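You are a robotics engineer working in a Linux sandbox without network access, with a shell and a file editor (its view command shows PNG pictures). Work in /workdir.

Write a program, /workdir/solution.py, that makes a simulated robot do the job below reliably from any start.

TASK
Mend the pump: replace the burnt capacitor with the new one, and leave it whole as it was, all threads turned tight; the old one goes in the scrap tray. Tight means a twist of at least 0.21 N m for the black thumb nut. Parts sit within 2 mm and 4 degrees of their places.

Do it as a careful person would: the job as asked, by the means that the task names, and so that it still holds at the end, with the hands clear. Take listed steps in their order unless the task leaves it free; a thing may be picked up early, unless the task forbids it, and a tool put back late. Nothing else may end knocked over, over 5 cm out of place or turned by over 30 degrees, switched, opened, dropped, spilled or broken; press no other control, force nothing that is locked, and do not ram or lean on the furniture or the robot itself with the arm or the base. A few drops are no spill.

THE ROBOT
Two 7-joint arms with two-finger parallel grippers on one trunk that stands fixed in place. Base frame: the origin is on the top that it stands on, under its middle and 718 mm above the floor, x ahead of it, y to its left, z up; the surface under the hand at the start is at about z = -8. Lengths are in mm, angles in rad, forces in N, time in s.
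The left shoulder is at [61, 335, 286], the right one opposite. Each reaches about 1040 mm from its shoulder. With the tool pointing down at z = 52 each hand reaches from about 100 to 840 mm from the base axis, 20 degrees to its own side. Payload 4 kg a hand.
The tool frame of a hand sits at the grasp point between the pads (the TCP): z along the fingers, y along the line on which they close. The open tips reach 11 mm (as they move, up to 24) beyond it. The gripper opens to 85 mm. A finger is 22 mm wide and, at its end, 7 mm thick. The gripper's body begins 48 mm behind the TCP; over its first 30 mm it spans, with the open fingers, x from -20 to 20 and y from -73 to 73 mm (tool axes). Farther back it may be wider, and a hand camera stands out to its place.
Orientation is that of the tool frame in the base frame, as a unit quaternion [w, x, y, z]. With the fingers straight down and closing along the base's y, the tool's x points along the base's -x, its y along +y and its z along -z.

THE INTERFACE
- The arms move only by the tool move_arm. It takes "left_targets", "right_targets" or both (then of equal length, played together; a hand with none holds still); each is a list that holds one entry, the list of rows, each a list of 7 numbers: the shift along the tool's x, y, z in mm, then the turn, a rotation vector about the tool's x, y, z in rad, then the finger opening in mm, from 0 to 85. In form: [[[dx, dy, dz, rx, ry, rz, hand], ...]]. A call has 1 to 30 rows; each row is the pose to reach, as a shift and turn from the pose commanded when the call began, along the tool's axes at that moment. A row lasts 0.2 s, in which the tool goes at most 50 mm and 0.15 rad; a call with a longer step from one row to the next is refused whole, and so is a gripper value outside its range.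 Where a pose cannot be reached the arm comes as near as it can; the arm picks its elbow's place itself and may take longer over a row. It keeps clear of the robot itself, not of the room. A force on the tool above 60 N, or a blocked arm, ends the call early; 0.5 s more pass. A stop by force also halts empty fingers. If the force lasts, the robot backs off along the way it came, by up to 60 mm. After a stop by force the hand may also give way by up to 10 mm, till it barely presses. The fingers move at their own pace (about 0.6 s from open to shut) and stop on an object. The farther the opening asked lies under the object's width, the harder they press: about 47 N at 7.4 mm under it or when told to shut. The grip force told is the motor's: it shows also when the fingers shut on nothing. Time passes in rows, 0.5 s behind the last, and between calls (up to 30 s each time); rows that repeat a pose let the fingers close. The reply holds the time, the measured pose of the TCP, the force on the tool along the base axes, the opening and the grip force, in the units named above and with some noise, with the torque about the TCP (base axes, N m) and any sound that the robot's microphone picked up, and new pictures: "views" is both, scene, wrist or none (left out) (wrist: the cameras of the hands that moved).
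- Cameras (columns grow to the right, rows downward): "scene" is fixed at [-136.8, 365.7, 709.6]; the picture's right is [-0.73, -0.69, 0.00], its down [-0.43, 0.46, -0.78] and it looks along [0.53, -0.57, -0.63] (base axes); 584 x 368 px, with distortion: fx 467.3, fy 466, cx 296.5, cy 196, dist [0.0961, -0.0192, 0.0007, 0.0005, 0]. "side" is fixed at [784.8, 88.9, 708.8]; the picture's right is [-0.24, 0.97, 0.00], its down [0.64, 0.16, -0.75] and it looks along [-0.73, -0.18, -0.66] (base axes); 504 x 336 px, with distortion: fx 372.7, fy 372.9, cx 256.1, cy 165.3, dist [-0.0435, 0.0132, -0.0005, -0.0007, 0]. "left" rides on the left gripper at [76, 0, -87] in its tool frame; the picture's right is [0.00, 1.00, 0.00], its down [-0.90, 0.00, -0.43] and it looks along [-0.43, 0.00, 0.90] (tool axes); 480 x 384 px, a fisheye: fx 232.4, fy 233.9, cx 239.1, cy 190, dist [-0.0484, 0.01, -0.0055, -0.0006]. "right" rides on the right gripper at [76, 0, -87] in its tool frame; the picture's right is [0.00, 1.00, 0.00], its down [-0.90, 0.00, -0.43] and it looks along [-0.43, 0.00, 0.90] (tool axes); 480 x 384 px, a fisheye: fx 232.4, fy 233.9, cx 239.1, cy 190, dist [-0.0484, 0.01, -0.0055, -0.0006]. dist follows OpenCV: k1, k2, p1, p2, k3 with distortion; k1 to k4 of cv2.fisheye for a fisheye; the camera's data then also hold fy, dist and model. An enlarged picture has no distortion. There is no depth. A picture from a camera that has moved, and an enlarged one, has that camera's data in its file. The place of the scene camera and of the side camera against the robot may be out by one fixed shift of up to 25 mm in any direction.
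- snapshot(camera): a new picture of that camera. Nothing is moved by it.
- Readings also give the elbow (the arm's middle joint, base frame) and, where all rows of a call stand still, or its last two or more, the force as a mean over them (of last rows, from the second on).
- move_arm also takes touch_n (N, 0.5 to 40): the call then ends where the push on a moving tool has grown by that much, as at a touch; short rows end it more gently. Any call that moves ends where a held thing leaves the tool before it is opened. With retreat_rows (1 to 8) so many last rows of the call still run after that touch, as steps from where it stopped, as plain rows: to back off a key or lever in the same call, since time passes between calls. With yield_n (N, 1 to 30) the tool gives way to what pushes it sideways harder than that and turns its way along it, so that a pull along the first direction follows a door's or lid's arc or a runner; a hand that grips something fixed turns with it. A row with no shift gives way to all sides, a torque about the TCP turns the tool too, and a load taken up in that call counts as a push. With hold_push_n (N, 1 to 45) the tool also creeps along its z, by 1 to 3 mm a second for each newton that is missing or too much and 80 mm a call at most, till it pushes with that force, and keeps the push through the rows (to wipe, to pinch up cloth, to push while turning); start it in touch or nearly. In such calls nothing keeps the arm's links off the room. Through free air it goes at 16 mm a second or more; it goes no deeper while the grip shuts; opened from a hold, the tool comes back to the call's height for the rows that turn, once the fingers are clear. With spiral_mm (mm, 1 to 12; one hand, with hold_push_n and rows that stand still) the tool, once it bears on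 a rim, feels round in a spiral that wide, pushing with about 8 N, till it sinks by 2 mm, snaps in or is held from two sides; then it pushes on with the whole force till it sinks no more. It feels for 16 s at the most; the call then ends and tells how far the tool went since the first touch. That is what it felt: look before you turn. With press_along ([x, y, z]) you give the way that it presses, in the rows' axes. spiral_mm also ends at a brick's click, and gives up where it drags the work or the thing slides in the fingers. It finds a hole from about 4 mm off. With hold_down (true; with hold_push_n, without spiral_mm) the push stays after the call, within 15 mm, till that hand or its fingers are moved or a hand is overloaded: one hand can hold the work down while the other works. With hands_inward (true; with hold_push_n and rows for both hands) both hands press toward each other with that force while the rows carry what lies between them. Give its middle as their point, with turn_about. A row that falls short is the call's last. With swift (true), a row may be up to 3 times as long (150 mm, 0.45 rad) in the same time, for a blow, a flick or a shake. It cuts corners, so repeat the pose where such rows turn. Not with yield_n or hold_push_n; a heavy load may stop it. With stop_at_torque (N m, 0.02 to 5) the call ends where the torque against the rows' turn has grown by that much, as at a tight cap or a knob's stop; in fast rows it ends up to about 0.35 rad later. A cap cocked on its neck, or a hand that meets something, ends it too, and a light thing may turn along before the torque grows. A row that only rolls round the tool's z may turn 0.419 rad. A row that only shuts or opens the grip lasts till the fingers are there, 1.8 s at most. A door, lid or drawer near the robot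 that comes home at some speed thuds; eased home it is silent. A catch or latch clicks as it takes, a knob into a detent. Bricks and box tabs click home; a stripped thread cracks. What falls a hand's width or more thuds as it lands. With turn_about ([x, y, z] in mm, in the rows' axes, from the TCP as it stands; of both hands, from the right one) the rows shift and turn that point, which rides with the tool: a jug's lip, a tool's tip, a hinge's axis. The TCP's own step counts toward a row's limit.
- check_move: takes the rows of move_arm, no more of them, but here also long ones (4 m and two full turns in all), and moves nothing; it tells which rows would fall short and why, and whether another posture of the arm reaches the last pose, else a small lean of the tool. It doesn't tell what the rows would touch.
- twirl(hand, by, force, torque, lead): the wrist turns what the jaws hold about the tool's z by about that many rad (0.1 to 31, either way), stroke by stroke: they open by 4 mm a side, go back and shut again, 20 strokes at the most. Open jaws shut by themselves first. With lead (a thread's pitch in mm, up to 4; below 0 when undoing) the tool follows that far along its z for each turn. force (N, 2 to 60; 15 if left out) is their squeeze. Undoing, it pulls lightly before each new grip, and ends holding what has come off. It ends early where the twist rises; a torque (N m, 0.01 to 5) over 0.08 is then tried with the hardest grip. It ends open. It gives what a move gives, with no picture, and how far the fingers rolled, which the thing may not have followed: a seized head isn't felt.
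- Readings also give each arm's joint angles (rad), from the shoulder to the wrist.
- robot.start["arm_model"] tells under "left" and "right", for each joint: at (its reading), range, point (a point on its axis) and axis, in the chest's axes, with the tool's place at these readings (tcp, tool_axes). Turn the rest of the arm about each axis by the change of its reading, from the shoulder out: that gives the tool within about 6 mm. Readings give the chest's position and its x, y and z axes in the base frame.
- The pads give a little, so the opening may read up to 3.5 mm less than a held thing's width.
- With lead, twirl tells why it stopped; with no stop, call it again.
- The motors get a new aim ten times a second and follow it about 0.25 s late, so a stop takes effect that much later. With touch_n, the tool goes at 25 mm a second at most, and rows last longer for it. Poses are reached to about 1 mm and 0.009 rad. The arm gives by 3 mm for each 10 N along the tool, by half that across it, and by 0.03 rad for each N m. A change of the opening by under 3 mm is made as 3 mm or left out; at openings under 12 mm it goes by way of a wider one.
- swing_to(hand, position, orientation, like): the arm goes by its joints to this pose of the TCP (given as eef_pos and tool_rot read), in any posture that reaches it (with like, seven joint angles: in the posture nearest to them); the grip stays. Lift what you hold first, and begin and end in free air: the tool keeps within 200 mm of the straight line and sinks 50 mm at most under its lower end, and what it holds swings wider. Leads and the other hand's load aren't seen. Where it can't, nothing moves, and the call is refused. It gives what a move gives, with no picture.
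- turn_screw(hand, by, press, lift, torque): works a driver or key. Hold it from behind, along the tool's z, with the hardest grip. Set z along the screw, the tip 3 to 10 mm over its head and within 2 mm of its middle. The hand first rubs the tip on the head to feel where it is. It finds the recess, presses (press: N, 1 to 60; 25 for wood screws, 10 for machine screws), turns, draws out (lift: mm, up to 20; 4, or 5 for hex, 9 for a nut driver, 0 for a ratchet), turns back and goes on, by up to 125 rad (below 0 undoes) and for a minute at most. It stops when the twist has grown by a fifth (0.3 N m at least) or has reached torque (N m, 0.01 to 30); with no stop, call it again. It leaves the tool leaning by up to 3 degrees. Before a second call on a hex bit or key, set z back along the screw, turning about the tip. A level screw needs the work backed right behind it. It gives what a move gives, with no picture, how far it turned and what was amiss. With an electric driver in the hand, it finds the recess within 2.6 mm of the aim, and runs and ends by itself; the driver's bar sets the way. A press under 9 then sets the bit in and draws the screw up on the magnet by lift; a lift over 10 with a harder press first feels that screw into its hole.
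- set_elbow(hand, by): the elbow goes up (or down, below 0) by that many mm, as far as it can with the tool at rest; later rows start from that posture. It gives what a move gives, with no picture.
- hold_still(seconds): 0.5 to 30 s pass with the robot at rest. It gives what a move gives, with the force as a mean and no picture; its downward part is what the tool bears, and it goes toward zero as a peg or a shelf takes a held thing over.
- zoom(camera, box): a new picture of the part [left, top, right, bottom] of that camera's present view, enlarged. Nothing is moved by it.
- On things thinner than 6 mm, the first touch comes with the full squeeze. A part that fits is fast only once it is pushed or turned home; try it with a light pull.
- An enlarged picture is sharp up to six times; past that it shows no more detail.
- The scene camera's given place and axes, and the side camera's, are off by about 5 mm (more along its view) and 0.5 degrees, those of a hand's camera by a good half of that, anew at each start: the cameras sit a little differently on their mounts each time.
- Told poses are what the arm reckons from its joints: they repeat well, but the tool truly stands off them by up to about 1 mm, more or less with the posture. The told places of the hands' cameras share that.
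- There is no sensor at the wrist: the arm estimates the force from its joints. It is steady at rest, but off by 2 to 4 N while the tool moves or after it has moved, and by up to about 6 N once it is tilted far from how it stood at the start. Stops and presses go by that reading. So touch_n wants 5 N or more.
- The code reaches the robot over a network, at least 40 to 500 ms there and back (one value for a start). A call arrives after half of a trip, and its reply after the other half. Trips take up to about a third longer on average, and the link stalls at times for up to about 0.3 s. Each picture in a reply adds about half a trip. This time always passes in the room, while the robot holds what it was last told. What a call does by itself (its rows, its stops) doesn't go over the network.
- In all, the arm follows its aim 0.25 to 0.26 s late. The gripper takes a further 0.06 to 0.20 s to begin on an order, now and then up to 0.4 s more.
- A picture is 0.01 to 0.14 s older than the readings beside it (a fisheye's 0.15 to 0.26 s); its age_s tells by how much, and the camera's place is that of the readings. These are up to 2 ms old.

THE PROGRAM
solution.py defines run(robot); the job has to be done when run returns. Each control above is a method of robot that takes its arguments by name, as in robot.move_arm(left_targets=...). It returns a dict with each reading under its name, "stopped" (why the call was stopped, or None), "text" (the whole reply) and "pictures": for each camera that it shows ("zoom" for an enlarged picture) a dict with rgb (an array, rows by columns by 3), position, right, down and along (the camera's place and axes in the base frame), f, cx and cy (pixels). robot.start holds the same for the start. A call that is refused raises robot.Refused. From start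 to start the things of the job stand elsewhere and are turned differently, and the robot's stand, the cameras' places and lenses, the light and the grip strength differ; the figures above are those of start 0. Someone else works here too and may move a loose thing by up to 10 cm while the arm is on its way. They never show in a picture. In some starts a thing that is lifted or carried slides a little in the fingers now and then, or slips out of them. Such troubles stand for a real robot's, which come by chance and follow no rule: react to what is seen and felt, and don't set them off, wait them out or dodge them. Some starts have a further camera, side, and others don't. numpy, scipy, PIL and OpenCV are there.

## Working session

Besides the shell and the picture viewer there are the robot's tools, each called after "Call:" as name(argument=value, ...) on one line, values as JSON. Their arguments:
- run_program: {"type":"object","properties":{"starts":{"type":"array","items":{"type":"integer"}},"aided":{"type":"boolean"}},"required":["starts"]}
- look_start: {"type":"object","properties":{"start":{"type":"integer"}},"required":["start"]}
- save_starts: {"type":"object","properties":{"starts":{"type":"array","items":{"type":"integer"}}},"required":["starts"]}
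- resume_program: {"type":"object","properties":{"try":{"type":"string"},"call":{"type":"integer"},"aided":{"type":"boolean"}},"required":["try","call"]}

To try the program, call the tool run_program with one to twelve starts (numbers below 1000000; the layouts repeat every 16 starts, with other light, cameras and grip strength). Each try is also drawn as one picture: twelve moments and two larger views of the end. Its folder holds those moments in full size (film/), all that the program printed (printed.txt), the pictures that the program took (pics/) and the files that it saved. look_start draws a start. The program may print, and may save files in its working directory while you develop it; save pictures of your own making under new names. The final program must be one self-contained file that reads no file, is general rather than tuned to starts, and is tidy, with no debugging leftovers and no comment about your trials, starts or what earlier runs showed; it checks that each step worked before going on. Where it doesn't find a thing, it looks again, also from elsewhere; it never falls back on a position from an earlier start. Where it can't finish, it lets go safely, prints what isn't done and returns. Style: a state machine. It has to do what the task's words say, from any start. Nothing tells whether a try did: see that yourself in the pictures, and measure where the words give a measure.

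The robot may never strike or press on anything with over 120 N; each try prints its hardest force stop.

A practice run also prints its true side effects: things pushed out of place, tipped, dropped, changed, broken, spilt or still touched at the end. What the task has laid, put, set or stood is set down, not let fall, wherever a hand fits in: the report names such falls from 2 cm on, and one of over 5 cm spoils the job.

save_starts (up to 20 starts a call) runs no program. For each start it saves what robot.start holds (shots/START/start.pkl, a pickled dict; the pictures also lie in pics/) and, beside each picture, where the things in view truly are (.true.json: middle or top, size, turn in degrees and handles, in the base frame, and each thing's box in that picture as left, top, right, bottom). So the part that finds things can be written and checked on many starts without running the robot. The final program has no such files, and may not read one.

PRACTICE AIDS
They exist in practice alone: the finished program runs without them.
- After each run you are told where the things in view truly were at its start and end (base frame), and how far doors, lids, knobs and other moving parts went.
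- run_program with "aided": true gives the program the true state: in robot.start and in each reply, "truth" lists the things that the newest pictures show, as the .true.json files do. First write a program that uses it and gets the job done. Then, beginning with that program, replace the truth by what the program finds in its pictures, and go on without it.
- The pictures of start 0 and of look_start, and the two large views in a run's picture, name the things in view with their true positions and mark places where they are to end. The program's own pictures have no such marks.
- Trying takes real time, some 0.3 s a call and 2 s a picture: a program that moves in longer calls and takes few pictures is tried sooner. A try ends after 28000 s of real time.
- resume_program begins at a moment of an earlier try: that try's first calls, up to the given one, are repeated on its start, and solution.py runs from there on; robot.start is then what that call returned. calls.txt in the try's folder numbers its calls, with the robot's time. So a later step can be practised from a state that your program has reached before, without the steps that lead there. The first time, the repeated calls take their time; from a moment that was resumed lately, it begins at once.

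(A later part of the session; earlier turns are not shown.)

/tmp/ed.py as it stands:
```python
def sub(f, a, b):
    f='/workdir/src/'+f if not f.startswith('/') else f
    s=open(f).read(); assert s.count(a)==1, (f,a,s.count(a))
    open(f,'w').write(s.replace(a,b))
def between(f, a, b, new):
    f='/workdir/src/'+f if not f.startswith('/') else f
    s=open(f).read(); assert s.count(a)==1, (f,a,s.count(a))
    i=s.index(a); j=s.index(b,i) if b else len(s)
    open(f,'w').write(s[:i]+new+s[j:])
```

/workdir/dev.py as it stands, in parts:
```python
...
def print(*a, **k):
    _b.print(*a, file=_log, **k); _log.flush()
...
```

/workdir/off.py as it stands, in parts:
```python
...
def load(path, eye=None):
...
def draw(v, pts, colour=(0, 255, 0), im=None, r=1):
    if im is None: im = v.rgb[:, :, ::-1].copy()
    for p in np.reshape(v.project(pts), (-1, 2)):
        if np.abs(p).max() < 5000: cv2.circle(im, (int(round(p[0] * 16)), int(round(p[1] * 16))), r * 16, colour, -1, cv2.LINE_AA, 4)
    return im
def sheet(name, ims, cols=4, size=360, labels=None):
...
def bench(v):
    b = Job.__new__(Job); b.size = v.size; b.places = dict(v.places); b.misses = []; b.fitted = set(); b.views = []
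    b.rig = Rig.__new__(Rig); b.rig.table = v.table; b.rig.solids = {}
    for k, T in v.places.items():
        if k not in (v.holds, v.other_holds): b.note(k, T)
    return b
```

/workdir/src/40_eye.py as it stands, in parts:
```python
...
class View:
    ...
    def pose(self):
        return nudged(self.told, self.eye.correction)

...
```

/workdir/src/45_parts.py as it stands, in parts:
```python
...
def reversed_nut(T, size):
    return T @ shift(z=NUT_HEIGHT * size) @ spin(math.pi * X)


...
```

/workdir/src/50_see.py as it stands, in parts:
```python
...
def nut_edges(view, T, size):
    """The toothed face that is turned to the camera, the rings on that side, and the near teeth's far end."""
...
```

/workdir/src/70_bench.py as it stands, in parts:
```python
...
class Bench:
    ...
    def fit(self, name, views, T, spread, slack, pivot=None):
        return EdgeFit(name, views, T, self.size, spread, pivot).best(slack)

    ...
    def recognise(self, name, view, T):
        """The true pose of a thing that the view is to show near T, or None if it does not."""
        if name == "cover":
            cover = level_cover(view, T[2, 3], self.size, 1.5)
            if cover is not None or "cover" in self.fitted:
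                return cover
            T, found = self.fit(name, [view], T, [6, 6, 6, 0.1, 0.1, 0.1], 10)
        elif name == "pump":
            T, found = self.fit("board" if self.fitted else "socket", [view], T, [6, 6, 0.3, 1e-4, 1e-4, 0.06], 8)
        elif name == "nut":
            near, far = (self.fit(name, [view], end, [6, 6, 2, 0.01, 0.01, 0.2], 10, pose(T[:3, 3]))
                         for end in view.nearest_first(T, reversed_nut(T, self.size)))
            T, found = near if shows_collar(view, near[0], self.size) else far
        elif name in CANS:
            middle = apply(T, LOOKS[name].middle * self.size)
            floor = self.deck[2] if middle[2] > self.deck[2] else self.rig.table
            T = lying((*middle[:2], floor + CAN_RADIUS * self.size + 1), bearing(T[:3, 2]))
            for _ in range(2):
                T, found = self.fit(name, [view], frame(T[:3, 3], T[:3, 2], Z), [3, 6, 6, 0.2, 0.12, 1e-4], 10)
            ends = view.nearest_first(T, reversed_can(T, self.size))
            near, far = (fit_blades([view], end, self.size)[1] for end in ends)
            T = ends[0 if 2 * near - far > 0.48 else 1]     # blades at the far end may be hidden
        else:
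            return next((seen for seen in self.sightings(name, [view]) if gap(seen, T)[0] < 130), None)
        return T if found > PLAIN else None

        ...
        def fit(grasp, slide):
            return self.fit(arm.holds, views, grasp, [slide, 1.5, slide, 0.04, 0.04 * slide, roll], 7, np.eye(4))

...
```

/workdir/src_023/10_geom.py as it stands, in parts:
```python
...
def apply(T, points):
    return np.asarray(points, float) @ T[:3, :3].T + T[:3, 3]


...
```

```bash
cd /workdir && cat src/55_find.py src/75_grasps.py; cat x1.py go.py mk.py dev.py off.py
```

```text
# ---------------------------------------------------------------- searching wide pictures

# What each thing shows from above: the quality by which a patch of it stands out; that patch's middle, its height
# over the floor, its length and width, and how much of that oblong it fills; and the radius of a close look.
Look = collections.namedtuple("Look", "quality middle height length width fill radius")
LOOKS = {
    "cover": Look(yellowness, SIGN.mean(0), COVER_HEIGHT, 23, 20, 0.55, 50),
    "pump": Look(whiteness, BOARD, PUMP_HEIGHT + BOARD[2], BOARD_LENGTH, BOARD_WIDTH, 0.84, 60),
    "nut": Look(darkness, NUT_HEIGHT * Z, NUT_HEIGHT, NUT_BORE, NUT_BORE, 0.84, 30),
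    "new": Look(whiteness, 23 * Z, CAN_RADIUS, 52, 30, 0.84, 45),
    "old": Look(brownness, 23 * Z, CAN_RADIUS, 52, 30, 0.84, 45),
    "tray": Look(redness, 21 * Z, 21, 102, 92, 0.84, 130),
    "block": Look(brownness, 9 * Z, 9, 66, 66, 0.84, 60),
}


def patches(view, look, height, size):
    """The patches (x, y, yaw) with that look that stand out of the picture, once for each level that shows them."""
    image, found = look.quality(view), []
    for level in np.arange(*np.percentile(image, [20, 99.99]), 0.04):
        for outline in outlines(image > level, 12):
            points = np.float32(view.at_height(outline[:, 0], height)[:, :2])
            middle, sides, angle = cv2.minAreaRect(points)
            if (np.abs(np.log(np.sort(sides) / (look.width, look.length) / size + 1e-9)).max() < 0.22
                    and abs(cv2.contourArea(points) / np.prod(sides) - look.fill) <= 0.16):
                found.append((*middle, math.radians(angle + 90 * (sides[1] > sides[0]))))
    return np.reshape(found, (-1, 3))


def candidates(votes, height, radius):
    """Groups each view's patches into poses, and tells how plain each is; those that views agree on count most."""
    weights = np.concatenate([[(np.linalg.norm(own[:, :2] - vote[:2], axis=1) < 0.8 * radius).sum() ** -0.5 for vote in own]
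                              for own in votes])
    votes, found = np.vstack(votes), []
    while weights.any() and len(found) < 8:
        near = (np.linalg.norm(votes[:, None, :2] - votes[:, :2], axis=-1) < radius) * weights
        group = near[near.sum(1).argmax()]
        yaw = np.angle(np.exp(4j * votes[:, 2]) @ group) / 4
        yaw += math.pi / 2 * (np.cos(2 * (votes[:, 2] - yaw)) @ group < 0)
        found.append((upright([*group @ votes[:, :2] / group.sum(), height], yaw), group.sum()))
        weights = weights * (group == 0)
    return found


def landmarks(views):
    """Places in space that two of the views show alike."""
    sift, seen, places = cv2.SIFT_create(contrastThreshold=0.03), [], [np.zeros((0, 3))]
    for view in views:
        keys, looks = sift.detectAndCompute(cv2.cvtColor(view.rgb, cv2.COLOR_RGB2GRAY), None)
        if len(keys) > 1:
            seen.append((view.pose[:3, 3], view.rays([key.pt for key in keys]), looks))
    for (a, a_rays, a_looks), (b, b_rays, b_looks) in itertools.combinations(seen, 2):
        pairs = [(m.queryIdx, m.trainIdx) for m, n in cv2.BFMatcher().knnMatch(a_looks, b_looks, k=2)
                 if m.distance < 0.85 * n.distance]
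        i, k = np.reshape(pairs, (-1, 2)).astype(int).T
        u, v = a_rays[i], b_rays[k]
        normal = np.cross(u, v)
        square = (normal ** 2).sum(1) + 1e-9
        s, t = ((np.cross(b - a, w) * normal).sum(1) / square for w in (v, u))
        p, q = a + s[:, None] * u, b + t[:, None] * v
        places.append((p + q)[(square > 0.02) & (np.minimum(s, t) > 120) & (np.linalg.norm(p - q, axis=1) < 9)] / 2)
    return np.vstack(places)


def find_leaflet(points, table, pump):
    """The pose of the middle of the leaflet's foot (z runs up its face) if enough of the points lie on it, or None.

    It leans back and faces the pump."""
    points = points[np.unique(points // 12, axis=0, return_index=True)[1]]
    most, leaflet = 12, None
    for yaw in np.radians(np.arange(0, 360, 2)) if len(points) else ():
        T = upright((*pump[:2], table), yaw)
        along, depth, height = apply(inverse(T), points).T
        foot = depth - height * math.tan(LEAFLET_LEAN)
        near = (np.abs(foot[:, None] - foot) < 9) & (np.abs(along[:, None] - along) < 0.7 * LEAFLET_WIDTH)
        near &= (foot > 50) & (np.abs(along) < LEAFLET_WIDTH)
        group = near[near.sum(1).argmax()]
        if group.sum() > most:
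            middle = np.percentile(along[group], [2, 98]).mean()
            most, leaflet = group.sum(), T @ shift(middle, foot[group].mean()) @ spin(-LEAFLET_LEAN * X)
    return leaflet


# ---------------------------------------------------------------- how the hands hold things

NUT_GRIP, COVER_GRIP, CAN_GRIP = 13.5, 28.0, 18.0     # how far the finger tips reach down each thing
LEANS = (0, 0.2, -0.2, 0.35, -0.35)                  # about the line on which the fingers close


def from_above(T, size, top, grip, width, rolls, leans, offsets=(0,)):
    """Tool poses that take a thing by its top, which is a point in its own frame; and what each costs."""
    ways = np.array(list(itertools.product(rolls, leans, offsets)))
    poses = [T @ downward((top - grip * Z) * size + (offset, 0, 2 * abs(lean)), roll) @ spin(lean * Y)
             @ shift(z=-finger_reach(width * size)) for roll, lean, offset in ways]
    return np.array(poses), np.abs(ways) @ (0, 40, 1.5) + 3 * (ways[:, 0] != rolls[0])


def nut_grasps(T, size):
    return from_above(T, size, NUT_HEIGHT * Z, NUT_GRIP, NUT_WIDTH, ROLLS, (0,))[0]


def loose_nut_grasps(T, size):
    """Tool poses that pick the nut up, and what each costs.

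    If it does not stand upright, the hand is to lean so far that it can set the nut down a quarter turn farther over."""
    sides = [T[:3, :3] @ heading(roll) for roll in ROLLS + NUT_FLAT] if abs(T[2, 2]) > 0.7 else [T[:3, 2]]
    foot = apply(T, NUT_HEIGHT / 2 * size * Z) - (NUT_GRIP - NUT_HEIGHT / 2) * size * Z
    poses, costs = [], []
    for (lean, camera), side in itertools.product(((0, 1), (0.85, -1), (0.72, 1)), sides):
        tips = frame(foot + math.sin(lean) * (10 * Z - 5 * side), -Z, camera * side) @ spin(-camera * lean * Y)
        poses.append(tips @ shift(z=-finger_reach(NUT_WIDTH * size)))
        costs.append(60 * (bool(lean) == (T[2, 2] > 0.7)))
    return np.array(poses), np.array(costs)


def cover_grasps(T, size):
    leans, offsets = (*LEANS, 0.7, -0.7), (0, 18, -18, 34, -34)
    return from_above(T, size, COVER_MIDDLE * X, COVER_GRIP, COVER_WIDTH, (math.pi, 0), leans, offsets)


def top_grasps(T, size):
    return from_above(T, size, CAN_LENGTH * Z, CAN_GRIP, 2 * CAN_RADIUS, (math.pi, 0), LEANS)


def lying_grasps(can, size, way):
    """Tool poses that take a lying capacitor, what each costs, and how wide it is between the fingers.

    The ways: "foot" is across it near the blades with the camera on their side, so that the other hand can take
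    it by its top; "across" is anywhere across it; "ends" is from the blades' tips to its top."""
    axis, radius = can[:3, 2], CAN_RADIUS * size
    width, least_depth = ((CAN_LENGTH + BLADE_LENGTH) * size, 7) if way == "ends" else (2 * radius, 3)
    if way == "foot":
        ways = [(12, -axis, lean) for lean in (0, 0.2, 0.45, 0.7)]
    else:
        places, side = ((12, 24, 36), axis) if way == "across" else ([(CAN_LENGTH - BLADE_LENGTH) / 2], np.cross(axis, Z))
        ways = itertools.product(places, (side, -side), np.linspace(-1, 1, 11 if way == "across" else 25))
    tips = oblong(finger_reach(width) * Z, 22, width + 26)
    poses, costs = [], []
    for place, camera_side, lean in ways:
        for tilt in (0,) if way == "ends" else (0, -0.2, 0.2, -0.35, 0.35):
            for depth in range(11, least_depth - 1, -2):
                T = (frame(apply(can, place * size * Z), -Z, camera_side) @ spin(tilt * X) @ spin(-lean * Y)
                     @ shift(z=depth - finger_reach(width)))
                if apply(T, tips)[:, 2].min() > can[2, 3] - radius + 2:
                    poses.append(T)
                    costs.append(10 * abs(lean - 0.1) + 20 * abs(tilt) + 0.8 * (11 - depth))
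    return np.array(poses), np.array(costs), width


def tips_on(point, T):
    """The tool pose, turned as T is, at which the shut finger tips rest on the point."""
    corners = oblong(finger_reach(0) * Z, 22, 14) @ T[:3, :3].T
    return pose(point - corners[corners[:, 2] < corners[:, 2].min() + 1].mean(0), T[:3, :3])


def presses(pump, size):
    """Tool poses at which shut finger tips hover 5 mm over the board, and what each costs.

    The nearer to the socket they press, the better they keep the pump from tipping."""
    poses, costs = [], []
    for spot in ((-6, 17), (-6, -17), (6, 16), (6, -16), (14, 0), (15, 12), (15, -12)):
        for azimuth, lean, roll in itertools.product(np.arange(-5, 6) * math.pi / 8, (0.6, 0.8, 1.0, 1.2), ROLLS[::3]):
            T = frame((0, 0, 0), -math.cos(lean) * Z - math.sin(lean) * heading(azimuth), Z) @ spin(roll * Z)
            poses.append(pump @ tips_on(size * np.array([*spot, BOARD[2]]) + 5 * Z, T))
            costs.append(0.25 * spot[0] + 0.2 * abs(spot[1]))
    return np.array(poses), np.array(costs)


def leaning_cans(size):
    """Poses of a capacitor whose foot is on the floor, so that it lies down across the origin; and their costs."""
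    points, poses, costs = np.vstack([can_points(size), *blade_points(size)]), [], []
    for lean, toward, roll in itertools.product((0.75, 0.5, 0.25), ROLLS, (0, math.pi)):
        T = spin(toward * Z) @ shift(x=-23) @ spin(lean * Y) @ shift(z=BLADE_LENGTH) @ spin(roll * Z)
        poses.append(shift(z=-apply(T, points)[:, 2].min()) @ T)
        costs.append(10 * math.sin(toward) ** 2 - 20 * lean)
    return np.array(poses), np.array(costs)


def instrument(job):
    import traceback
    DEV['job'] = job
    def wrap_state(name):
        f = getattr(job, name)
        def g():
            DEV['state'] = name
            print(f"== {name} #{DEV['n']} t={job.rig.readings['clock']} main={job.main.name} size={job.size:.3f} table={job.rig.table:.1f} cpu={time.process_time():.0f}")
            save_job(job, name)
            try:
                return f()
            except Trouble as e:
                where = [x.name for x in traceback.extract_tb(e.__traceback__)][1:]
                print('!! TROUBLE', name, e, where); _b.print(f"{name}#{DEV['n']}: {e}")
                raise
            finally:
                for k, T in job.places.items():
                    if k not in seen or np.abs(seen[k] - T).max() > 0.01:
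                        seen[k] = T.copy(); print('   place', k, T[:3, 3], 'x', T[:3, 0], 'z', T[:3, 2])
        setattr(job, name, g)
    seen = {}
    for name in STATES:
        if hasattr(job, name): wrap_state(name)
    def fit(name, views, T, *a, f=job.fit, **k):
        r = f(name, views, T, *a, **k); D = inverse(T) @ r[0]
        print('    fit', name, len(views), 'found %.2f' % r[1], 'moved', (r[0] - T)[:3, 3], 'turned', np.degrees(turn_vector(D[:3, :3])))
        return r
    job.fit = fit
    return job

STATES = '''survey measure unscrew park_nut check_tray press_home park_cover pull_old scrap_old pick_old pick_new relay_new hand_over check_blades plug_in
take_cover fit_cover take_nut start_nut tighten finish recover give_up inspect'''.split()

def run(robot):
    import traceback
    try:
        if 'SAVED' in globals():
            job = instrument(load_job(robot)); job.work(DEV['resume'])
        else:
            st = dict(robot.start); st['pictures'] = {k: v for k, v in st['pictures'].items() if k in HANDS}
            pickle.dump(st, open('start.pk', 'wb')); _note(robot.start)
            instrument(Job(robot)).work()
    except Exception:
        print(traceback.format_exc()); _b.print(traceback.format_exc()[-600:])
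    j = DEV['job']; _b.print('END', DEV['state'], j.rig.readings['clock'], j.main.name)

def run(robot):
    job = instrument(load_job(robot))
    job.note('nut', reversed_nut(job.places['nut'], job.size))
    see, job.see = job.see, lambda *a: None
    while job.places['nut'][2, 2] < 0.7:
        job.take_nut(); job.park_nut()
    job.see = see
    job.work('take_nut')
    _b.print('END', DEV['state'])


def instrument(job):
    import traceback
    DEV['job'] = job
    def wrap_state(name):
        f = getattr(job, name)
        def g():
            DEV['state'] = name
            print(f"== {name} #{DEV['n']} t={job.rig.readings['clock']} main={job.main.name} size={job.size:.3f} table={job.rig.table:.1f} cpu={time.process_time():.0f}")
            save_job(job, name)
            try:
                return f()
            except Trouble as e:
                where = [x.name for x in traceback.extract_tb(e.__traceback__)][1:]
                print('!! TROUBLE', name, e, where); _b.print(f"{name}#{DEV['n']}: {e}")
                raise
            finally:
                for k, T in job.places.items():
                    if k not in seen or np.abs(seen[k] - T).max() > 0.01:
                        seen[k] = T.copy(); print('   place', k, T[:3, 3], 'x', T[:3, 0], 'z', T[:3, 2])
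        setattr(job, name, g)
    seen = {}
    for name in STATES:
        if hasattr(job, name): wrap_state(name)
    def fit(name, views, T, *a, f=job.fit, **k):
        r = f(name, views, T, *a, **k); D = inverse(T) @ r[0]
        print('    fit', name, len(views), 'found %.2f' % r[1], 'moved', (r[0] - T)[:3, 3], 'turned', np.degrees(turn_vector(D[:3, :3])))
        return r
    job.fit = fit
    return job

STATES = '''survey measure unscrew park_nut check_tray press_home park_cover pull_old scrap_old pick_old pick_new relay_new hand_over check_blades plug_in
take_cover fit_cover take_nut start_nut tighten finish recover give_up inspect'''.split()

def run(robot):
    import traceback
    try:
        if 'SAVED' in globals():
            job = instrument(load_job(robot)); job.work(DEV['resume'])
        else:
            st = dict(robot.start); st['pictures'] = {k: v for k, v in st['pictures'].items() if k in HANDS}
            pickle.dump(st, open('start.pk', 'wb')); _note(robot.start)
            instrument(Job(robot)).work()
    except Exception:
        print(traceback.format_exc()); _b.print(traceback.format_exc()[-600:])
    j = DEV['job']; _b.print('END', DEV['state'], j.rig.readings['clock'], j.main.name)
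# mk.py SCRIPT [RUNFOLDER JOBFILE] -> solution.py
import sys, glob, pickle, base64, zlib, numpy as np
txt = ''.join(open(f).read() for f in sorted(glob.glob('src/*.py'))) + open('dev.py').read()
if len(sys.argv) > 2:
    folder, jobf = sys.argv[2], sys.argv[3]
    s = int(folder.rstrip('/').split('start')[-1])
    try:
        st = pickle.load(open(f'{folder}/start.pk', 'rb'))
    except FileNotFoundError:
        st = pickle.load(open(f'shots/{s}/start.pkl', 'rb'))
    st = dict(st); st['pictures'] = {k: dict(v, rgb=np.zeros_like(v['rgb'])) for k, v in st['pictures'].items() if k in ('left', 'right')}
    job = pickle.load(open(glob.glob(f'{folder}/job*{jobf}*.pk')[0], 'rb'))
    txt += f"SAVED = {base64.b64encode(zlib.compress(pickle.dumps((st, job)))).decode()!r}\n"
txt += open(sys.argv[1]).read()
open('solution.py', 'w').write(txt)


# ---- development only
import pickle, time, os, builtins as _b
np.set_printoptions(precision=2, suppress=True, linewidth=220)
_log = open('log.txt', 'w')
def print(*a, **k):
    _b.print(*a, file=_log, **k); _log.flush()
TRUTH = {}; DEV = {'job': None, 'state': '', 'n': 0, 'pic': 0}
def _note(r):
    t = r.get('truth')
    if t:
        for a in (t['things'] if isinstance(t, dict) else t):
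            if 'centre' in a: TRUTH[a['name']] = a
_call = Rig.call
def _logged(self, control, **k):
    try:
        r = _call(self, control, **k)
    except Exception as e:
        print('  REFUSED', control, e); raise
    _note(r); DEV['n'] += 1
    h = k.get('hand') or ('left' if 'left_targets' in k else 'right' if 'right_targets' in k else None)
    R = self.readings
    opts = {a: round(b, 2) if isinstance(b, float) else b for a, b in k.items() if 'targets' not in a and a not in ('hand', 'position', 'orientation', 'like')}
    if h and control != 'check_move':
        n = len(k.get(h + '_targets', [[]])[0])
        extra = [l for l in r['text'].split('\n') if not (l.strip().startswith(('left_', 'right_', 'chest', 'clock')) or 'joints allow' in l)]
        print(f"  #{DEV['n']} {control} {h} n={n} {opts or ''} t={R['clock']} p={R[h+'_eef_pos']} q={np.round(R[h+'_joint angles'],2).tolist()} F={R[h+'_wrist_force']} M={R[h+'_moment']} w={R[h+'_grip_width']}/{R[h+'_finger_force']} {' | '.join(extra)}")
    elif control == 'check_move':
        print(f"  #{DEV['n']} check_move {h}", r['text'].replace('\n', ' | '))
    return r
Rig.call = _logged
def keep(name, v, **more):
    cv2.imwrite(name + '.png', v.rgb[:, :, ::-1])
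    d = {k: x for k, x in v.__dict__.items() if k in ('tool', 'told', 'focal', 'centre', 'bend')}
    a = v.eye.arm; j = DEV['job']
    d.update(hand=a.name, correction=v.eye.correction.copy(), mount=v.eye.mount, width=a.width, joints=a.joints, holds=a.holds, grasp=a.grasp,
             other_tool=a.other.pose, other_joints=a.other.joints, other_width=a.other.width, other_holds=a.other.holds, other_grasp=a.other.grasp,
             table=a.rig.table, truth=dict(TRUTH), **more)
    if j: d.update(size=j.size, places=dict(j.places))
    pickle.dump(d, open(name + '.pkl', 'wb'))
    return v
def _kept(f, kind):
    def g(self, *a, **k):
        v = f(self, *a, **k); name = f"v{DEV['n']:03d}_{DEV['state']}_{kind}{self.arm.name[0]}"
        print('  picture', name)
        return keep(name, v)
    return g
Eye.zoom = _kept(Eye.zoom, 'z'); Eye.look = _kept(Eye.look, 'f')
_fb = fit_blades
def fit_blades(views, T, size):
    r = _fb(views, T, size); print('    blades %.2f' % r[1], 'roll %.0f' % math.degrees(turn_vector((inverse(T) @ r[0])[:3, :3])[2]))
    return r
def save_job(job, state):
    d = dict(size=job.size, places=job.places, footprints=job.footprints, table=job.rig.table, solids={k: [(s.to_own, s.half) for s in v] for k, v in job.rig.solids.items()},
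             main=job.main.name, state=state, more={k: getattr(job, k) for k in ('fitted', 'done', 'failures', 'misses')}, arms=[(a.opening, a.holds, a.grasp, a.held_width, a.load, a.aim, a.eye.correction) for a in job.rig.arms])
    pickle.dump(d, open(f"job{DEV['n']:03d}_{state}.pk", 'wb'))
def load_job(robot):
    import base64, zlib
    st, d = pickle.loads(zlib.decompress(base64.b64decode(SAVED)))
    class R:
        start = st
        def __getattr__(self, k): return getattr(robot, k)
    job = DEV['job'] = Job(R()); rig = job.rig
    rig.readings.update(robot.start); rig.call('hold_still', seconds=0.5)
    job.size, job.places, job.footprints, rig.table = d['size'], d['places'], d['footprints'], d['table']
    rig.solids = {k: [Solid(inverse(a), *h) for a, h in v] for k, v in d['solids'].items()}
    job.main, job.helper = rig.arms if d['main'] == 'left' else rig.arms[::-1]
    for a, v in zip(rig.arms, d['arms']):
        a.opening, a.holds, a.grasp, a.held_width, a.load, a.aim, a.eye.correction = v
    for k, v in d.get('more', {}).items(): setattr(job, k, v)
    DEV['resume'] = d['state']
    return job
# offline helpers: load the sources and saved views
import glob, pickle, types, sys, os
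def load_src():
    g = {}
    for f in sorted(glob.glob('/workdir/src/*.py')):
        exec(compile(open(f).read(), f, 'exec'), g)
    return g
globals().update({k: v for k, v in load_src().items() if not k.startswith('__')})
np.set_printoptions(precision=2, suppress=True, linewidth=220)
class FakeEye:
    def __init__(self): self.correction = np.zeros(6)
def load(path, eye=None):
    path = path.rsplit('.', 1)[0] if path.endswith(('.png', '.pkl')) else path
    d = pickle.load(open(path + '.pkl', 'rb'))
    v = View.__new__(View); v.__dict__.update(d)
    v.rgb = cv2.imread(path + '.png')[:, :, ::-1].copy()
    if eye is None:
        eye = FakeEye(); eye.correction = d.get('correction', np.zeros(6)).copy()
    v.eye = eye; v.path = path
    return v
def draw(v, pts, colour=(0, 255, 0), im=None, r=1):
    if im is None: im = v.rgb[:, :, ::-1].copy()
    for p in np.reshape(v.project(pts), (-1, 2)):
        if np.abs(p).max() < 5000: cv2.circle(im, (int(round(p[0] * 16)), int(round(p[1] * 16))), r * 16, colour, -1, cv2.LINE_AA, 4)
    return im
def sheet(name, ims, cols=4, size=360, labels=None):
    out = []
    for i, im in enumerate(ims):
        k = size / max(im.shape[:2]); im = cv2.resize(im, None, fx=k, fy=k, interpolation=cv2.INTER_AREA if k < 1 else cv2.INTER_CUBIC)
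        if im.ndim == 2: im = cv2.cvtColor(im, cv2.COLOR_GRAY2BGR)
        if labels: cv2.putText(im, str(labels[i]), (4, 14), 0, 0.45, (0, 255, 255), 1)
        out.append(im)
    H = max(i.shape[0] for i in out); W = max(i.shape[1] for i in out)
    out = [cv2.copyMakeBorder(i, 0, H - i.shape[0], 0, W - i.shape[1], 0) for i in out]
    while len(out) % cols: out.append(np.zeros_like(out[0]))
    cv2.imwrite(f'/workdir/view/{name}.png', np.vstack([np.hstack(out[i:i + cols]) for i in range(0, len(out), cols)]))
def bench(v):
    b = Job.__new__(Job); b.size = v.size; b.places = dict(v.places); b.misses = []; b.fitted = set(); b.views = []
    b.rig = Rig.__new__(Rig); b.rig.table = v.table; b.rig.solids = {}
    for k, T in v.places.items():
        if k not in (v.holds, v.other_holds): b.note(k, T)
    return b
```

```bash
cd /workdir && ls runs/027_start73 | tail -40; tail -60 runs/027_start73/log.txt | cut -c1-220; cat t/n6.py
```

```text
v478_recover_zl.pkl
v478_recover_zl.png
v484_recover_zr.pkl
v484_recover_zr.png
v487_recover_zr.pkl
v487_recover_zr.png
v489_recover_zr.pkl
v489_recover_zr.png
v491_recover_zr.pkl
v491_recover_zr.png
v499_recover_zl.pkl
v499_recover_zl.png
v504_recover_zl.pkl
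v504_recover_zl.png
v509_recover_zr.pkl
v509_recover_zr.png
v515_recover_zl.pkl
v515_recover_zl.png
v521_recover_zr.pkl
v521_recover_zr.png
v523_recover_zr.pkl
v523_recover_zr.png
v529_recover_zl.pkl
v529_recover_zl.png
v536_recover_zr.pkl
v536_recover_zr.png
v542_recover_zl.pkl
v542_recover_zl.png
v548_recover_zr.pkl
v548_recover_zr.png
v551_recover_zr.pkl
v551_recover_zr.png
v554_recover_zr.pkl
v554_recover_zr.png
v563_recover_zl.pkl
v563_recover_zl.png
v565_recover_zl.pkl
v565_recover_zl.png
v567_recover_zl.pkl
v567_recover_zl.png
  picture v515_recover_zl
  #516 move_arm left n=7  t=2164.6 p=[477.3, 316.4, 347.4] q=[0.29, 0.26, 0.35, 1.44, -0.09, 1.46, 0.85] F=[1.0, 0.6, -1.0] M=[0.05, 0.22, -0.13] w=85.1/0.1 
  #517 move_arm left n=7  t=2166.8 p=[379.8, 559.0, 420.3] q=[-0.15, 0.2, 0.63, 1.3, -0.12, 1.67, 0.75] F=[1.1, 0.6, 2.3] M=[0.0, 0.05, -0.17] w=85.1/0.0 
  #518 swing_to left n=0  t=2170.2 p=[379.6, 560.0, 419.7] q=[-0.57, 0.19, 0.06, 1.28, -0.01, 1.66, 0.64] F=[1.4, 1.0, 0.4] M=[0.02, 0.26, -0.13] w=85.1/0.0 
  #519 move_arm right n=10  t=2173.2 p=[491.0, -204.6, 295.5] q=[0.01, 0.38, -0.39, 1.45, 0.15, 1.34, 1.38] F=[-0.3, 0.4, 0.4] M=[0.0, -0.4, 0.12] w=85.1/0.0 
  #520 move_arm right n=9  t=2175.9 p=[308.8, 63.0, 169.6] q=[0.74, 0.55, -0.39, 1.64, 0.23, 1.0, 0.36] F=[-1.6, -0.2, 0.2] M=[-0.03, -0.45, 0.24] w=85.1/0.0 
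  picture v521_recover_zr
  #522 move_arm right n=6  t=2179.2 p=[332.9, -17.8, 133.3] q=[0.31, 0.92, -0.52, 1.36, -0.06, 1.47, 0.84] F=[1.8, 1.3, 1.1] M=[-0.2, -0.13, 0.25] w=85.1/0.1 
  picture v523_recover_zr
  #524 move_arm right n=13  t=2184.2 p=[468.6, -270.5, 308.4] q=[-0.1, 0.49, -0.17, 1.28, -0.13, 1.68, 0.29] F=[-0.5, 2.1, 2.1] M=[-0.35, -0.29, 0.34] w=85.1/0.0 
  #525 move_arm right n=13  t=2187.7 p=[379.9, -560.8, 420.3] q=[-0.43, 0.19, 0.26, 1.29, -0.05, 1.67, -0.37] F=[-1.2, 1.4, 1.6] M=[0.03, -0.4, -0.01] w=85.1/0.2 
  #526 move_arm left n=10  t=2190.9 p=[467.1, 183.5, 319.7] q=[0.03, 0.34, -0.45, 1.45, 0.15, 1.39, 0.83] F=[1.6, 1.0, 1.2] M=[-0.01, 0.08, -0.04] w=85.1/0.0 
  #527 move_arm left n=10  t=2193.7 p=[329.5, -23.3, 170.5] q=[0.5, 0.55, -0.62, 1.71, 0.37, 1.01, 0.84] F=[0.5, 2.0, -0.3] M=[-0.19, 0.06, -0.22] w=85.1/0.2 
  #528 swing_to left n=0  t=2196.4 p=[329.0, -23.2, 170.7] q=[0.92, 0.46, 0.0, 1.72, 0.0, 0.96, 1.17] F=[1.0, 1.6, 0.5] M=[-0.03, 0.3, -0.04] w=85.1/0.0 
  picture v529_recover_zl
  #530 move_arm left n=10  t=2200.9 p=[473.6, 208.4, 327.0] q=[0.47, 0.29, 0.26, 1.45, -0.07, 1.41, 1.24] F=[1.4, 1.4, 1.2] M=[-0.16, 0.24, -0.21] w=85.1/0.0 
  #531 move_arm left n=10  t=2203.8 p=[379.6, 560.6, 420.2] q=[-0.14, 0.21, 0.65, 1.3, -0.13, 1.68, 1.29] F=[2.9, 2.0, -0.4] M=[0.01, 0.47, -0.11] w=85.1/0.0 
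  #532 swing_to left n=0  t=2206.6 p=[380.0, 560.6, 419.9] q=[-0.59, 0.2, 0.05, 1.28, -0.01, 1.67, 1.16] F=[1.9, 1.6, 0.2] M=[-0.05, 0.3, -0.15] w=85.1/0.1 
  #533 move_arm right n=11  t=2209.7 p=[395.1, -244.0, 378.7] q=[0.07, 0.08, -0.2, 1.55, 0.02, 1.51, 0.0] F=[-2.0, -0.1, 1.2] M=[0.09, -0.56, 0.06] w=85.1/0.0 
  #534 move_arm right n=11  t=2212.9 p=[191.8, -70.2, 333.1] q=[0.47, -0.03, -0.6, 1.8, -0.01, 1.37, 0.5] F=[-0.3, 1.5, 0.3] M=[-0.11, -0.24, 0.06] w=85.1/0.1 
  #535 swing_to right n=0  t=2215.5 p=[191.8, -71.3, 332.7] q=[0.98, -0.04, -0.12, 1.81, -0.0, 1.37, 0.48] F=[-1.1, 2.2, 0.4] M=[-0.24, -0.34, 0.05] w=85.1/0.0 
  picture v536_recover_zr
  #537 move_arm right n=8  t=2220.2 p=[412.7, -296.5, 386.0] q=[0.5, 0.09, 0.47, 1.52, -0.04, 1.54, 1.84] F=[-1.6, 2.3, 0.3] M=[-0.21, -0.39, 0.07] w=85.1/0.1 
  #538 move_arm right n=7  t=2222.5 p=[379.6, -559.7, 420.1] q=[-0.09, 0.22, 0.73, 1.3, -0.15, 1.68, 2.88] F=[-1.9, 2.4, 0.3] M=[-0.34, -0.46, 0.11] w=85.1/0.1 
  #539 swing_to right n=0  t=2226.1 p=[380.0, -559.6, 420.2] q=[-0.59, 0.19, 0.04, 1.28, -0.01, 1.66, 2.72] F=[-1.1, 1.3, 0.0] M=[-0.21, -0.21, 0.09] w=85.1/0.0 
  #540 move_arm left n=8  t=2228.8 p=[513.0, 283.7, 353.9] q=[0.01, 0.35, -0.14, 1.28, 0.05, 1.52, 0.09] F=[2.0, 1.5, 1.6] M=[0.01, 0.28, -0.3] w=85.1/0.1 
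  #541 move_arm left n=8  t=2231.2 p=[449.1, 21.7, 249.7] q=[0.56, 0.5, -0.17, 1.39, 0.09, 1.26, -0.74] F=[2.1, 1.5, 2.0] M=[-0.13, 0.34, -0.11] w=85.1/0.1 
  picture v542_recover_zl
  #543 move_arm left n=12  t=2236.0 p=[506.9, 342.2, 356.0] q=[0.13, 0.32, 0.24, 1.32, -0.08, 1.51, -1.31] F=[1.7, 0.8, 1.5] M=[0.16, 0.34, -0.19] w=85.1/0.0 
  #544 move_arm left n=11  t=2239.1 p=[379.5, 560.2, 420.5] q=[-0.18, 0.2, 0.6, 1.3, -0.11, 1.68, -1.87] F=[3.7, 1.7, 0.0] M=[-0.09, 0.5, -0.14] w=85.1/0.0 
  #545 move_arm right n=12  t=2243.2 p=[501.8, -136.1, 319.2] q=[0.41, 0.48, -0.43, 1.32, 0.6, 1.53, 2.62] F=[-0.4, 0.5, -1.1] M=[-0.08, -0.41, -0.05] w=85.1/0.0 
  #546 move_arm right n=12  t=2247.2 p=[216.0, 202.6, 254.9] q=[1.31, 0.72, -0.62, 1.35, 1.06, 1.53, 2.6] F=[-2.4, 1.5, 0.6] M=[-0.14, -0.55, -0.09] w=85.1/0.0 
  #547 swing_to right n=0  t=2250.5 p=[215.1, 202.7, 254.9] q=[1.64, 0.64, -0.03, 1.37, 0.74, 1.3, 2.79] F=[-2.3, 1.3, 0.3] M=[-0.19, -0.5, -0.24] w=85.1/0.0 
  picture v548_recover_zr
  #549 move_arm right n=12  t=2255.3 p=[255.7, 166.1, 191.0] q=[1.44, 0.65, 0.13, 1.36, 0.26, 1.18, 1.88] F=[-2.3, 1.9, 1.8] M=[-0.3, -0.39, -0.04] w=85.1/0.0 
  #550 move_arm right n=11  t=2258.3 p=[289.5, 163.0, 170.1] q=[1.31, 0.67, 0.31, 1.36, -0.21, 1.13, 1.12] F=[-1.1, 0.8, -0.5] M=[-0.12, -0.43, 0.03] w=85.1/0.0 
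  picture v551_recover_zr
  #552 move_arm right n=12  t=2263.2 p=[112.4, 80.3, 170.2] q=[1.96, 0.47, 0.74, 1.85, -0.38, 0.96, -0.54] F=[0.3, 2.1, 0.9] M=[-0.29, -0.24, 0.09] w=85.1/0.0 
  #553 swing_to right n=0  t=2266.1 p=[112.7, 80.8, 169.9] q=[1.43, 0.41, -0.01, 1.83, 0.0, 0.91, -0.92] F=[-0.8, -0.1, -0.5] M=[0.02, -0.42, 0.04] w=85.1/0.1 
  picture v554_recover_zr
  #555 move_arm right n=11  t=2271.5 p=[449.9, -168.1, 307.0] q=[0.6, 0.28, 0.28, 1.54, -0.08, 1.33, -0.32] F=[0.2, 0.8, 1.3] M=[-0.11, -0.11, 0.03] w=85.1/0.1 
  #556 move_arm right n=11  t=2274.6 p=[379.2, -559.4, 419.9] q=[-0.13, 0.21, 0.66, 1.3, -0.13, 1.68, 0.25] F=[0.6, 1.6, -1.2] M=[-0.09, -0.05, -0.01] w=85.1/0.1 
  #557 swing_to right n=0  t=2278.1 p=[379.6, -560.5, 420.0] q=[-0.6, 0.19, 0.04, 1.28, -0.0, 1.67, 0.11] F=[-0.8, 1.0, -0.5] M=[-0.09, -0.33, -0.02] w=85.1/0.0 
  #558 move_arm left n=11  t=2281.2 p=[450.2, 382.9, 396.9] q=[0.06, 0.19, 0.25, 1.36, -0.04, 1.6, -1.07] F=[2.8, 1.2, 1.2] M=[-0.08, 0.55, -0.27] w=85.1/0.0 
  #559 move_arm left n=11  t=2284.2 p=[428.4, 194.4, 373.4] q=[0.29, 0.19, -0.08, 1.43, 0.02, 1.52, -0.26] F=[3.0, 3.0, 0.4] M=[-0.25, 0.36, -0.2] w=85.1/0.0 
  #560 move_arm left n=11  t=2287.3 p=[319.7, 39.4, 349.4] q=[0.51, 0.22, -0.42, 1.5, 0.09, 1.45, 0.55] F=[2.4, 1.0, 1.2] M=[0.02, 0.28, -0.14] w=85.1/0.1 
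  #561 move_arm left n=10  t=2290.1 p=[182.0, -35.6, 330.3] q=[0.69, 0.25, -0.71, 1.56, 0.17, 1.4, 1.2] F=[3.1, 1.7, 0.7] M=[0.04, 0.36, -0.11] w=85.1/0.1 
  #562 swing_to left n=0  t=2293.0 p=[181.7, -36.5, 330.3] q=[1.24, 0.19, -0.01, 1.57, 0.0, 1.38, 1.37] F=[1.1, 2.0, 0.7] M=[-0.16, 0.21, -0.29] w=85.1/0.1 
  picture v563_recover_zl
  #564 move_arm left n=9  t=2297.9 p=[303.4, -174.1, 170.0] q=[1.04, 0.71, -0.15, 1.28, 0.11, 1.16, 2.47] F=[1.3, 1.5, 2.2] M=[-0.01, 0.15, -0.15] w=85.1/0.0 
  picture v565_recover_zl
  #566 move_arm left n=5  t=2302.2 p=[403.9, -118.3, 174.9] q=[1.18, 0.61, 0.16, 1.52, 0.27, 0.86, 1.93] F=[2.6, 1.8, -1.2] M=[-0.13, 0.33, -0.33] w=85.1/0.0 
  picture v567_recover_zl
!! TROUBLE recover the nut is not where it was ['recover', 'search']
recover: the nut is not where it was
== give_up #567 t=2302.2 main=left size=0.962 table=-3.4 cpu=181
  #568 move_arm left n=11  t=2308.9 p=[528.8, 191.1, 325.3] q=[0.68, 0.37, 0.39, 1.38, 0.05, 1.32, 1.92] F=[2.1, 0.0, 0.4] M=[0.05, 0.31, -0.09] w=85.1/0.1 
  #569 move_arm left n=11  t=2312.7 p=[381.2, 559.5, 419.1] q=[-0.02, 0.23, 0.81, 1.3, -0.16, 1.68, 1.84] F=[3.1, 0.9, 0.9] M=[-0.05, 0.43, -0.18] w=85.1/0.0 
  #570 swing_to left n=0  t=2316.6 p=[379.7, 560.2, 419.6] q=[-0.61, 0.2, 0.02, 1.28, -0.01, 1.67, 1.68] F=[1.5, 2.0, 0.2] M=[-0.28, 0.22, -0.21] w=85.1/0.1 
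Not done: the nut is not tight
import sys; sys.path.insert(0,'/workdir')
from off import *
ims=[];labs=[]
fs=[f'runs/023_start71/v{n}_recover_zl' for n in (160,211,262,317,364)]+[glob.glob(f'runs/026_start73/v{n:03d}*.png')[0] for n in (39,42,49,51,56,58,65)]+sorted(glob.glob('runs/02[235]_*/v*take_nut*.png'))
for f in fs:
    v=load(f); b=bench(v)
    T=upright([-4,-283,v.table],0) if '71/' in f else upright([334,-230,v.table],0) if '026_' in f else v.places['nut']
    rs=[b.fit('nut',[v],U,[6,6,2,.01,.01,.2],10,pose(T[:3,3])) for U in (T,reversed_nut(T,v.size))]
    U=rs[1][0]; pts,nrm=silhouette(v,U,v.size*ring(NUT_COLLAR[0]))
    sc=edge_scores(np.gradient(lightness(v,1.3))[::-1],v.project(apply(U,pts)),nrm,False)
    print(f[5:],[round(r[1],2) for r in rs],'%.2f'%sc,flush=True)
    if '026' in f: ims.append(draw(v,apply(U,list(nut_edges(v,U,v.size))[0]),im=np.clip(v.rgb[:,:,::-1]*2.0,0,255).astype(np.uint8))); labs.append(f[17:])
sheet('a',ims,4,330,labs)
```

View /workdir/runs/027_start73/v077_take_nut_zl.png

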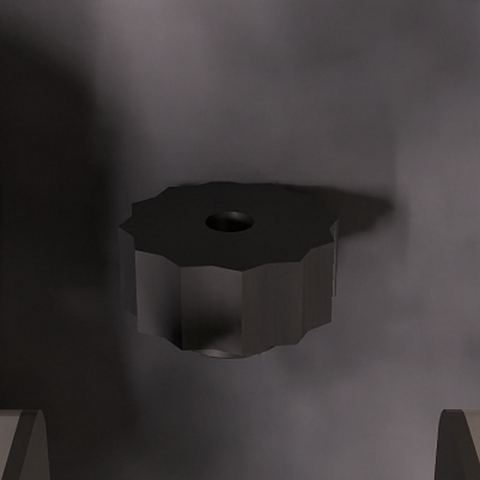

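```bash
cd /workdir && cat > t/n7.py <<'E'
import sys; sys.path.insert(0,'/workdir')
from off import *
v=load('runs/027_start73/v077_take_nut_zl'); b=bench(v); T=v.places['nut']; print(T, v.pose)
ims=[]
for sp in ([6,6,2,.01,.01,.2],[6,6,2,.05,.2,.2]):
  for U in (T,reversed_nut(T,v.size)):
    R,f=b.fit('nut',[v],U,sp,10,pose(T[:3,3])); print(f,R[:3,3],R[:3,2])
    ims.append(draw(v,apply(R,list(nut_edges(v,R,v.size))[0]),im=np.clip(v.rgb[:,:,::-1]*2.0,0,255).astype(np.uint8)))
sheet('a',ims,2,480)
E
OMP_NUM_THREADS=1 python3 t/n7.py
```

```text
[[ -0.28   0.96   0.   309.38]
 [ -0.    -0.     1.     6.18]
 [  0.96   0.28   0.    10.11]
 [  0.     0.     0.     1.  ]] [[  1.     0.    -0.   308.15]
 [  0.    -0.9   -0.43  89.66]
 [ -0.     0.43  -0.9  151.5 ]
 [  0.     0.     0.     1.  ]]
0.3318950911683513 [307.01   9.86  10.63] [0.03 1.   0.  ]
0.2053658619704721 [308.14  30.78   9.56] [-0.04 -1.   -0.  ]
0.6430918807007276 [307.58   9.33   9.47] [-0.  1. -0.]
0.43801329316250437 [307.54  30.71   9.24] [ 0. -1.  0.]
```

View /workdir/view/a.png

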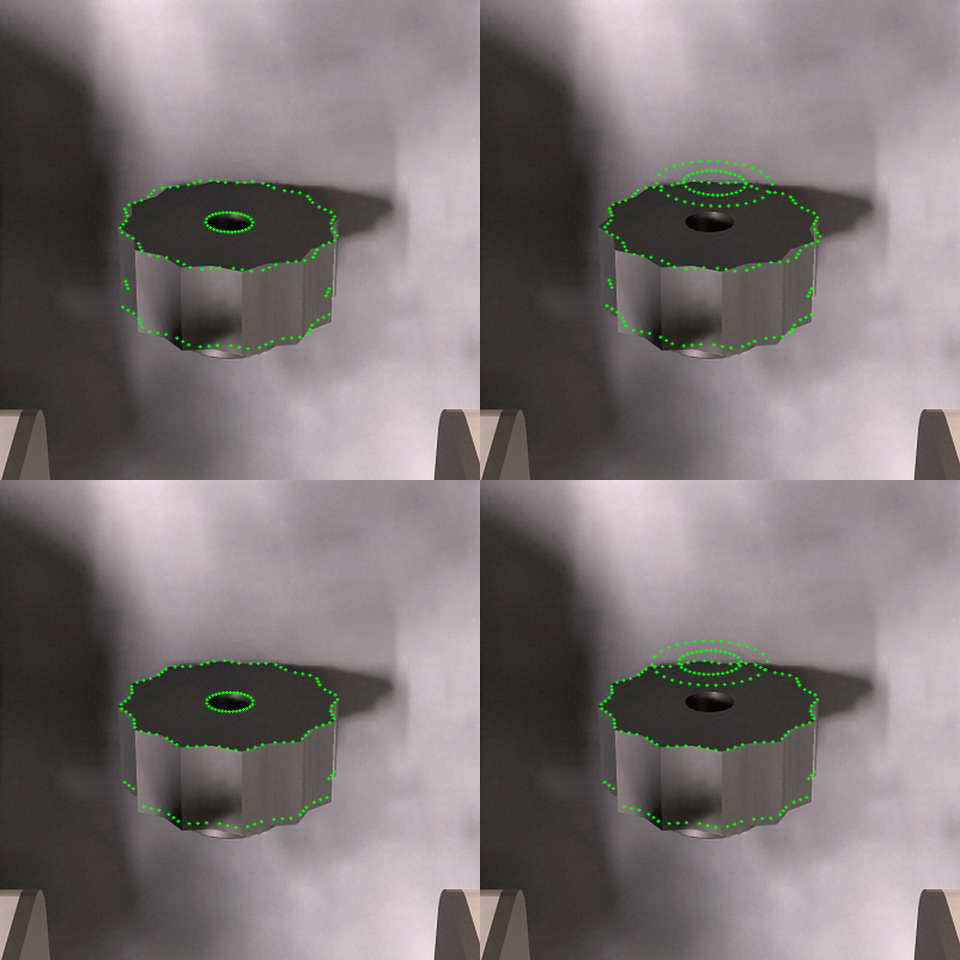

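```bash
cd /workdir && cat > /tmp/e.py <<'E'
from ed import *
sub('src/70_bench.py','''            near, far = (self.fit(name, [view], end, [6, 6, 2, 0.01, 0.01, 0.2], 10, pose(T[:3, 3]))
''','''            spread = [6, 6, 2, *(0.01 + 0.2 * np.abs(T[:2, 2])), 0.2]
            near, far = (self.fit(name, [view], end, spread, 10, pose(T[:3, 3]))
''')
E
PYTHONPATH=. python3 /tmp/e.py && python3 mk.py x1.py runs/025_start73 271_take_nut
```

```text
Traceback (most recent call last):
  File "/tmp/e.py", line 2, in <module>
    sub('src/70_bench.py','''            near, far = (self.fit(name, [view], end, [6, 6, 2, 0.01, 0.01, 0.2], 10, pose(T[:3, 3]))
    ~~~^^^^^^^^^^^^^^^^^^^^^^^^^^^^^^^^^^^^^^^^^^^^^^^^^^^^^^^^^^^^^^^^^^^^^^^^^^^^^^^^^^^^^^^^^^^^^^^^^^^^^^^^^^^^^^^^^^^^^^^^^^
  File "/tmp/ed.py", line 3, in sub
    s=open(f).read(); assert s.count(a)==1, (f,a,s.count(a))
      ~~~~^^^
FileNotFoundError: [Errno 2] No such file or directory: '/workdir/src/src/70_bench.py'
```

Call:
resume_program(try="025_start73", call=271, aided=true)

```text
start 73: the program ran to its end; ended at 750 s after 5 calls; force stops 0; side effects: none; picture: runs/029_start73/film.png
truly, at the start (base frame, mm): blue water pump middle [192.0, -43.0, 88.0], turned -98.0 degrees; grey terminal cover middle [194.0, -31.0, 142.0], turned -98.0 degrees; new capacitor middle [289.0, 163.0, 12.0], turned 76.0 degrees; black thumb nut middle [191.0, -54.0, 180.0], turned -98.0 degrees; scrap tray top [254.0, -263.0, -1.0], turned -104.0 degrees; water pump leaflet middle [461.0, 10.0, 120.0], turned -77.0 degrees; spares block middle [229.0, 174.0, 5.0], turned -91.0 degrees; work cloth middle [564.0, 258.0, -4.0], its own corners [[202.0, 583.0, -3.0], [431.0, -200.0, -4.0],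 [883.0, -33.0, -5.0], [711.0, 682.0, -4.0]], 100% lying open; scrap tray middle [254.0, -263.0, 9.0], turned -104.0 degrees
truly, at the end (base frame, mm): blue water pump middle [192.0, -43.0, 88.0], turned -98.0 degrees; grey terminal cover middle [193.0, -31.0, 142.0], turned -98.0 degrees; black thumb nut middle [310.0, -144.0, 3.0], turned -151.0 degrees; burnt capacitor middle [254.0, -272.0, 14.0], turned 166.0 degrees; scrap tray top [254.0, -263.0, -1.0], turned -104.0 degrees; water pump leaflet middle [461.0, 10.0, 120.0], turned -77.0 degrees; spares block middle [229.0, 174.0, 5.0], turned -91.0 degrees; scrap tray middle [254.0, -263.0, 9.0], turned -104.0 degrees
take_cover#1: move_arm was refused: row 1 steps farther than a row can; nothing moved
END give_up 748.2 left
```

```bash
cd /workdir && sed -i "s#'src/70#'70#" /tmp/e.py && PYTHONPATH=. python3 /tmp/e.py && python3 mk.py x1.py runs/025_start73 271_take_nut && grep -n "spread = \[6" solution.py; cat ed.py
```

```text
1239:            spread = [6, 6, 2, *(0.01 + 0.2 * np.abs(T[:2, 2])), 0.2]
def sub(f, a, b):
    f='/workdir/src/'+f if not f.startswith('/') else f
    s=open(f).read(); assert s.count(a)==1, (f,a,s.count(a))
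    open(f,'w').write(s.replace(a,b))
def between(f, a, b, new):
    f='/workdir/src/'+f if not f.startswith('/') else f
    s=open(f).read(); assert s.count(a)==1, (f,a,s.count(a))
    i=s.index(a); j=s.index(b,i) if b else len(s)
    open(f,'w').write(s[:i]+new+s[j:])
```

Call:
resume_program(try="025_start73", call=271, aided=true)

```text
start 73: the program ran to its end; ended at 1244 s after 150 calls; force stops 0; side effects: none; picture: runs/030_start73/film.png
truly, at the start (base frame, mm): blue water pump middle [192.0, -43.0, 88.0], turned -98.0 degrees; grey terminal cover middle [194.0, -31.0, 142.0], turned -98.0 degrees; new capacitor middle [289.0, 163.0, 12.0], turned 76.0 degrees; black thumb nut middle [191.0, -54.0, 180.0], turned -98.0 degrees; scrap tray top [254.0, -263.0, -1.0], turned -104.0 degrees; water pump leaflet middle [461.0, 10.0, 120.0], turned -77.0 degrees; spares block middle [229.0, 174.0, 5.0], turned -91.0 degrees; work cloth middle [564.0, 258.0, -4.0], its own corners [[202.0, 583.0, -3.0], [431.0, -200.0, -4.0], [883.0, -33.0, -5.0], [711.0, 682.0, -4.0]], 100% lying open; scrap tray middle [254.0, -263.0, 9.0], turned -104.0 degrees
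truly, at the end (base frame, mm): blue water pump middle [192.0, -44.0, 88.0], turned -97.0 degrees; grey terminal cover middle [194.0, -31.0, 142.0], turned -97.0 degrees; black thumb nut middle [191.0, -54.0, 180.0], turned -106.0 degrees; burnt capacitor middle [250.0, -273.0, 14.0], turned 172.0 degrees; scrap tray top [247.0, -264.0, -1.0], turned -99.0 degrees
truly, parts that move: red side cutters handle turns from 0 (shut) to 38 (open) degrees: 0 at the start, 0 to 0 on the way, 0 at the end
take_nut#41: the nut is not where it was
END finish
```

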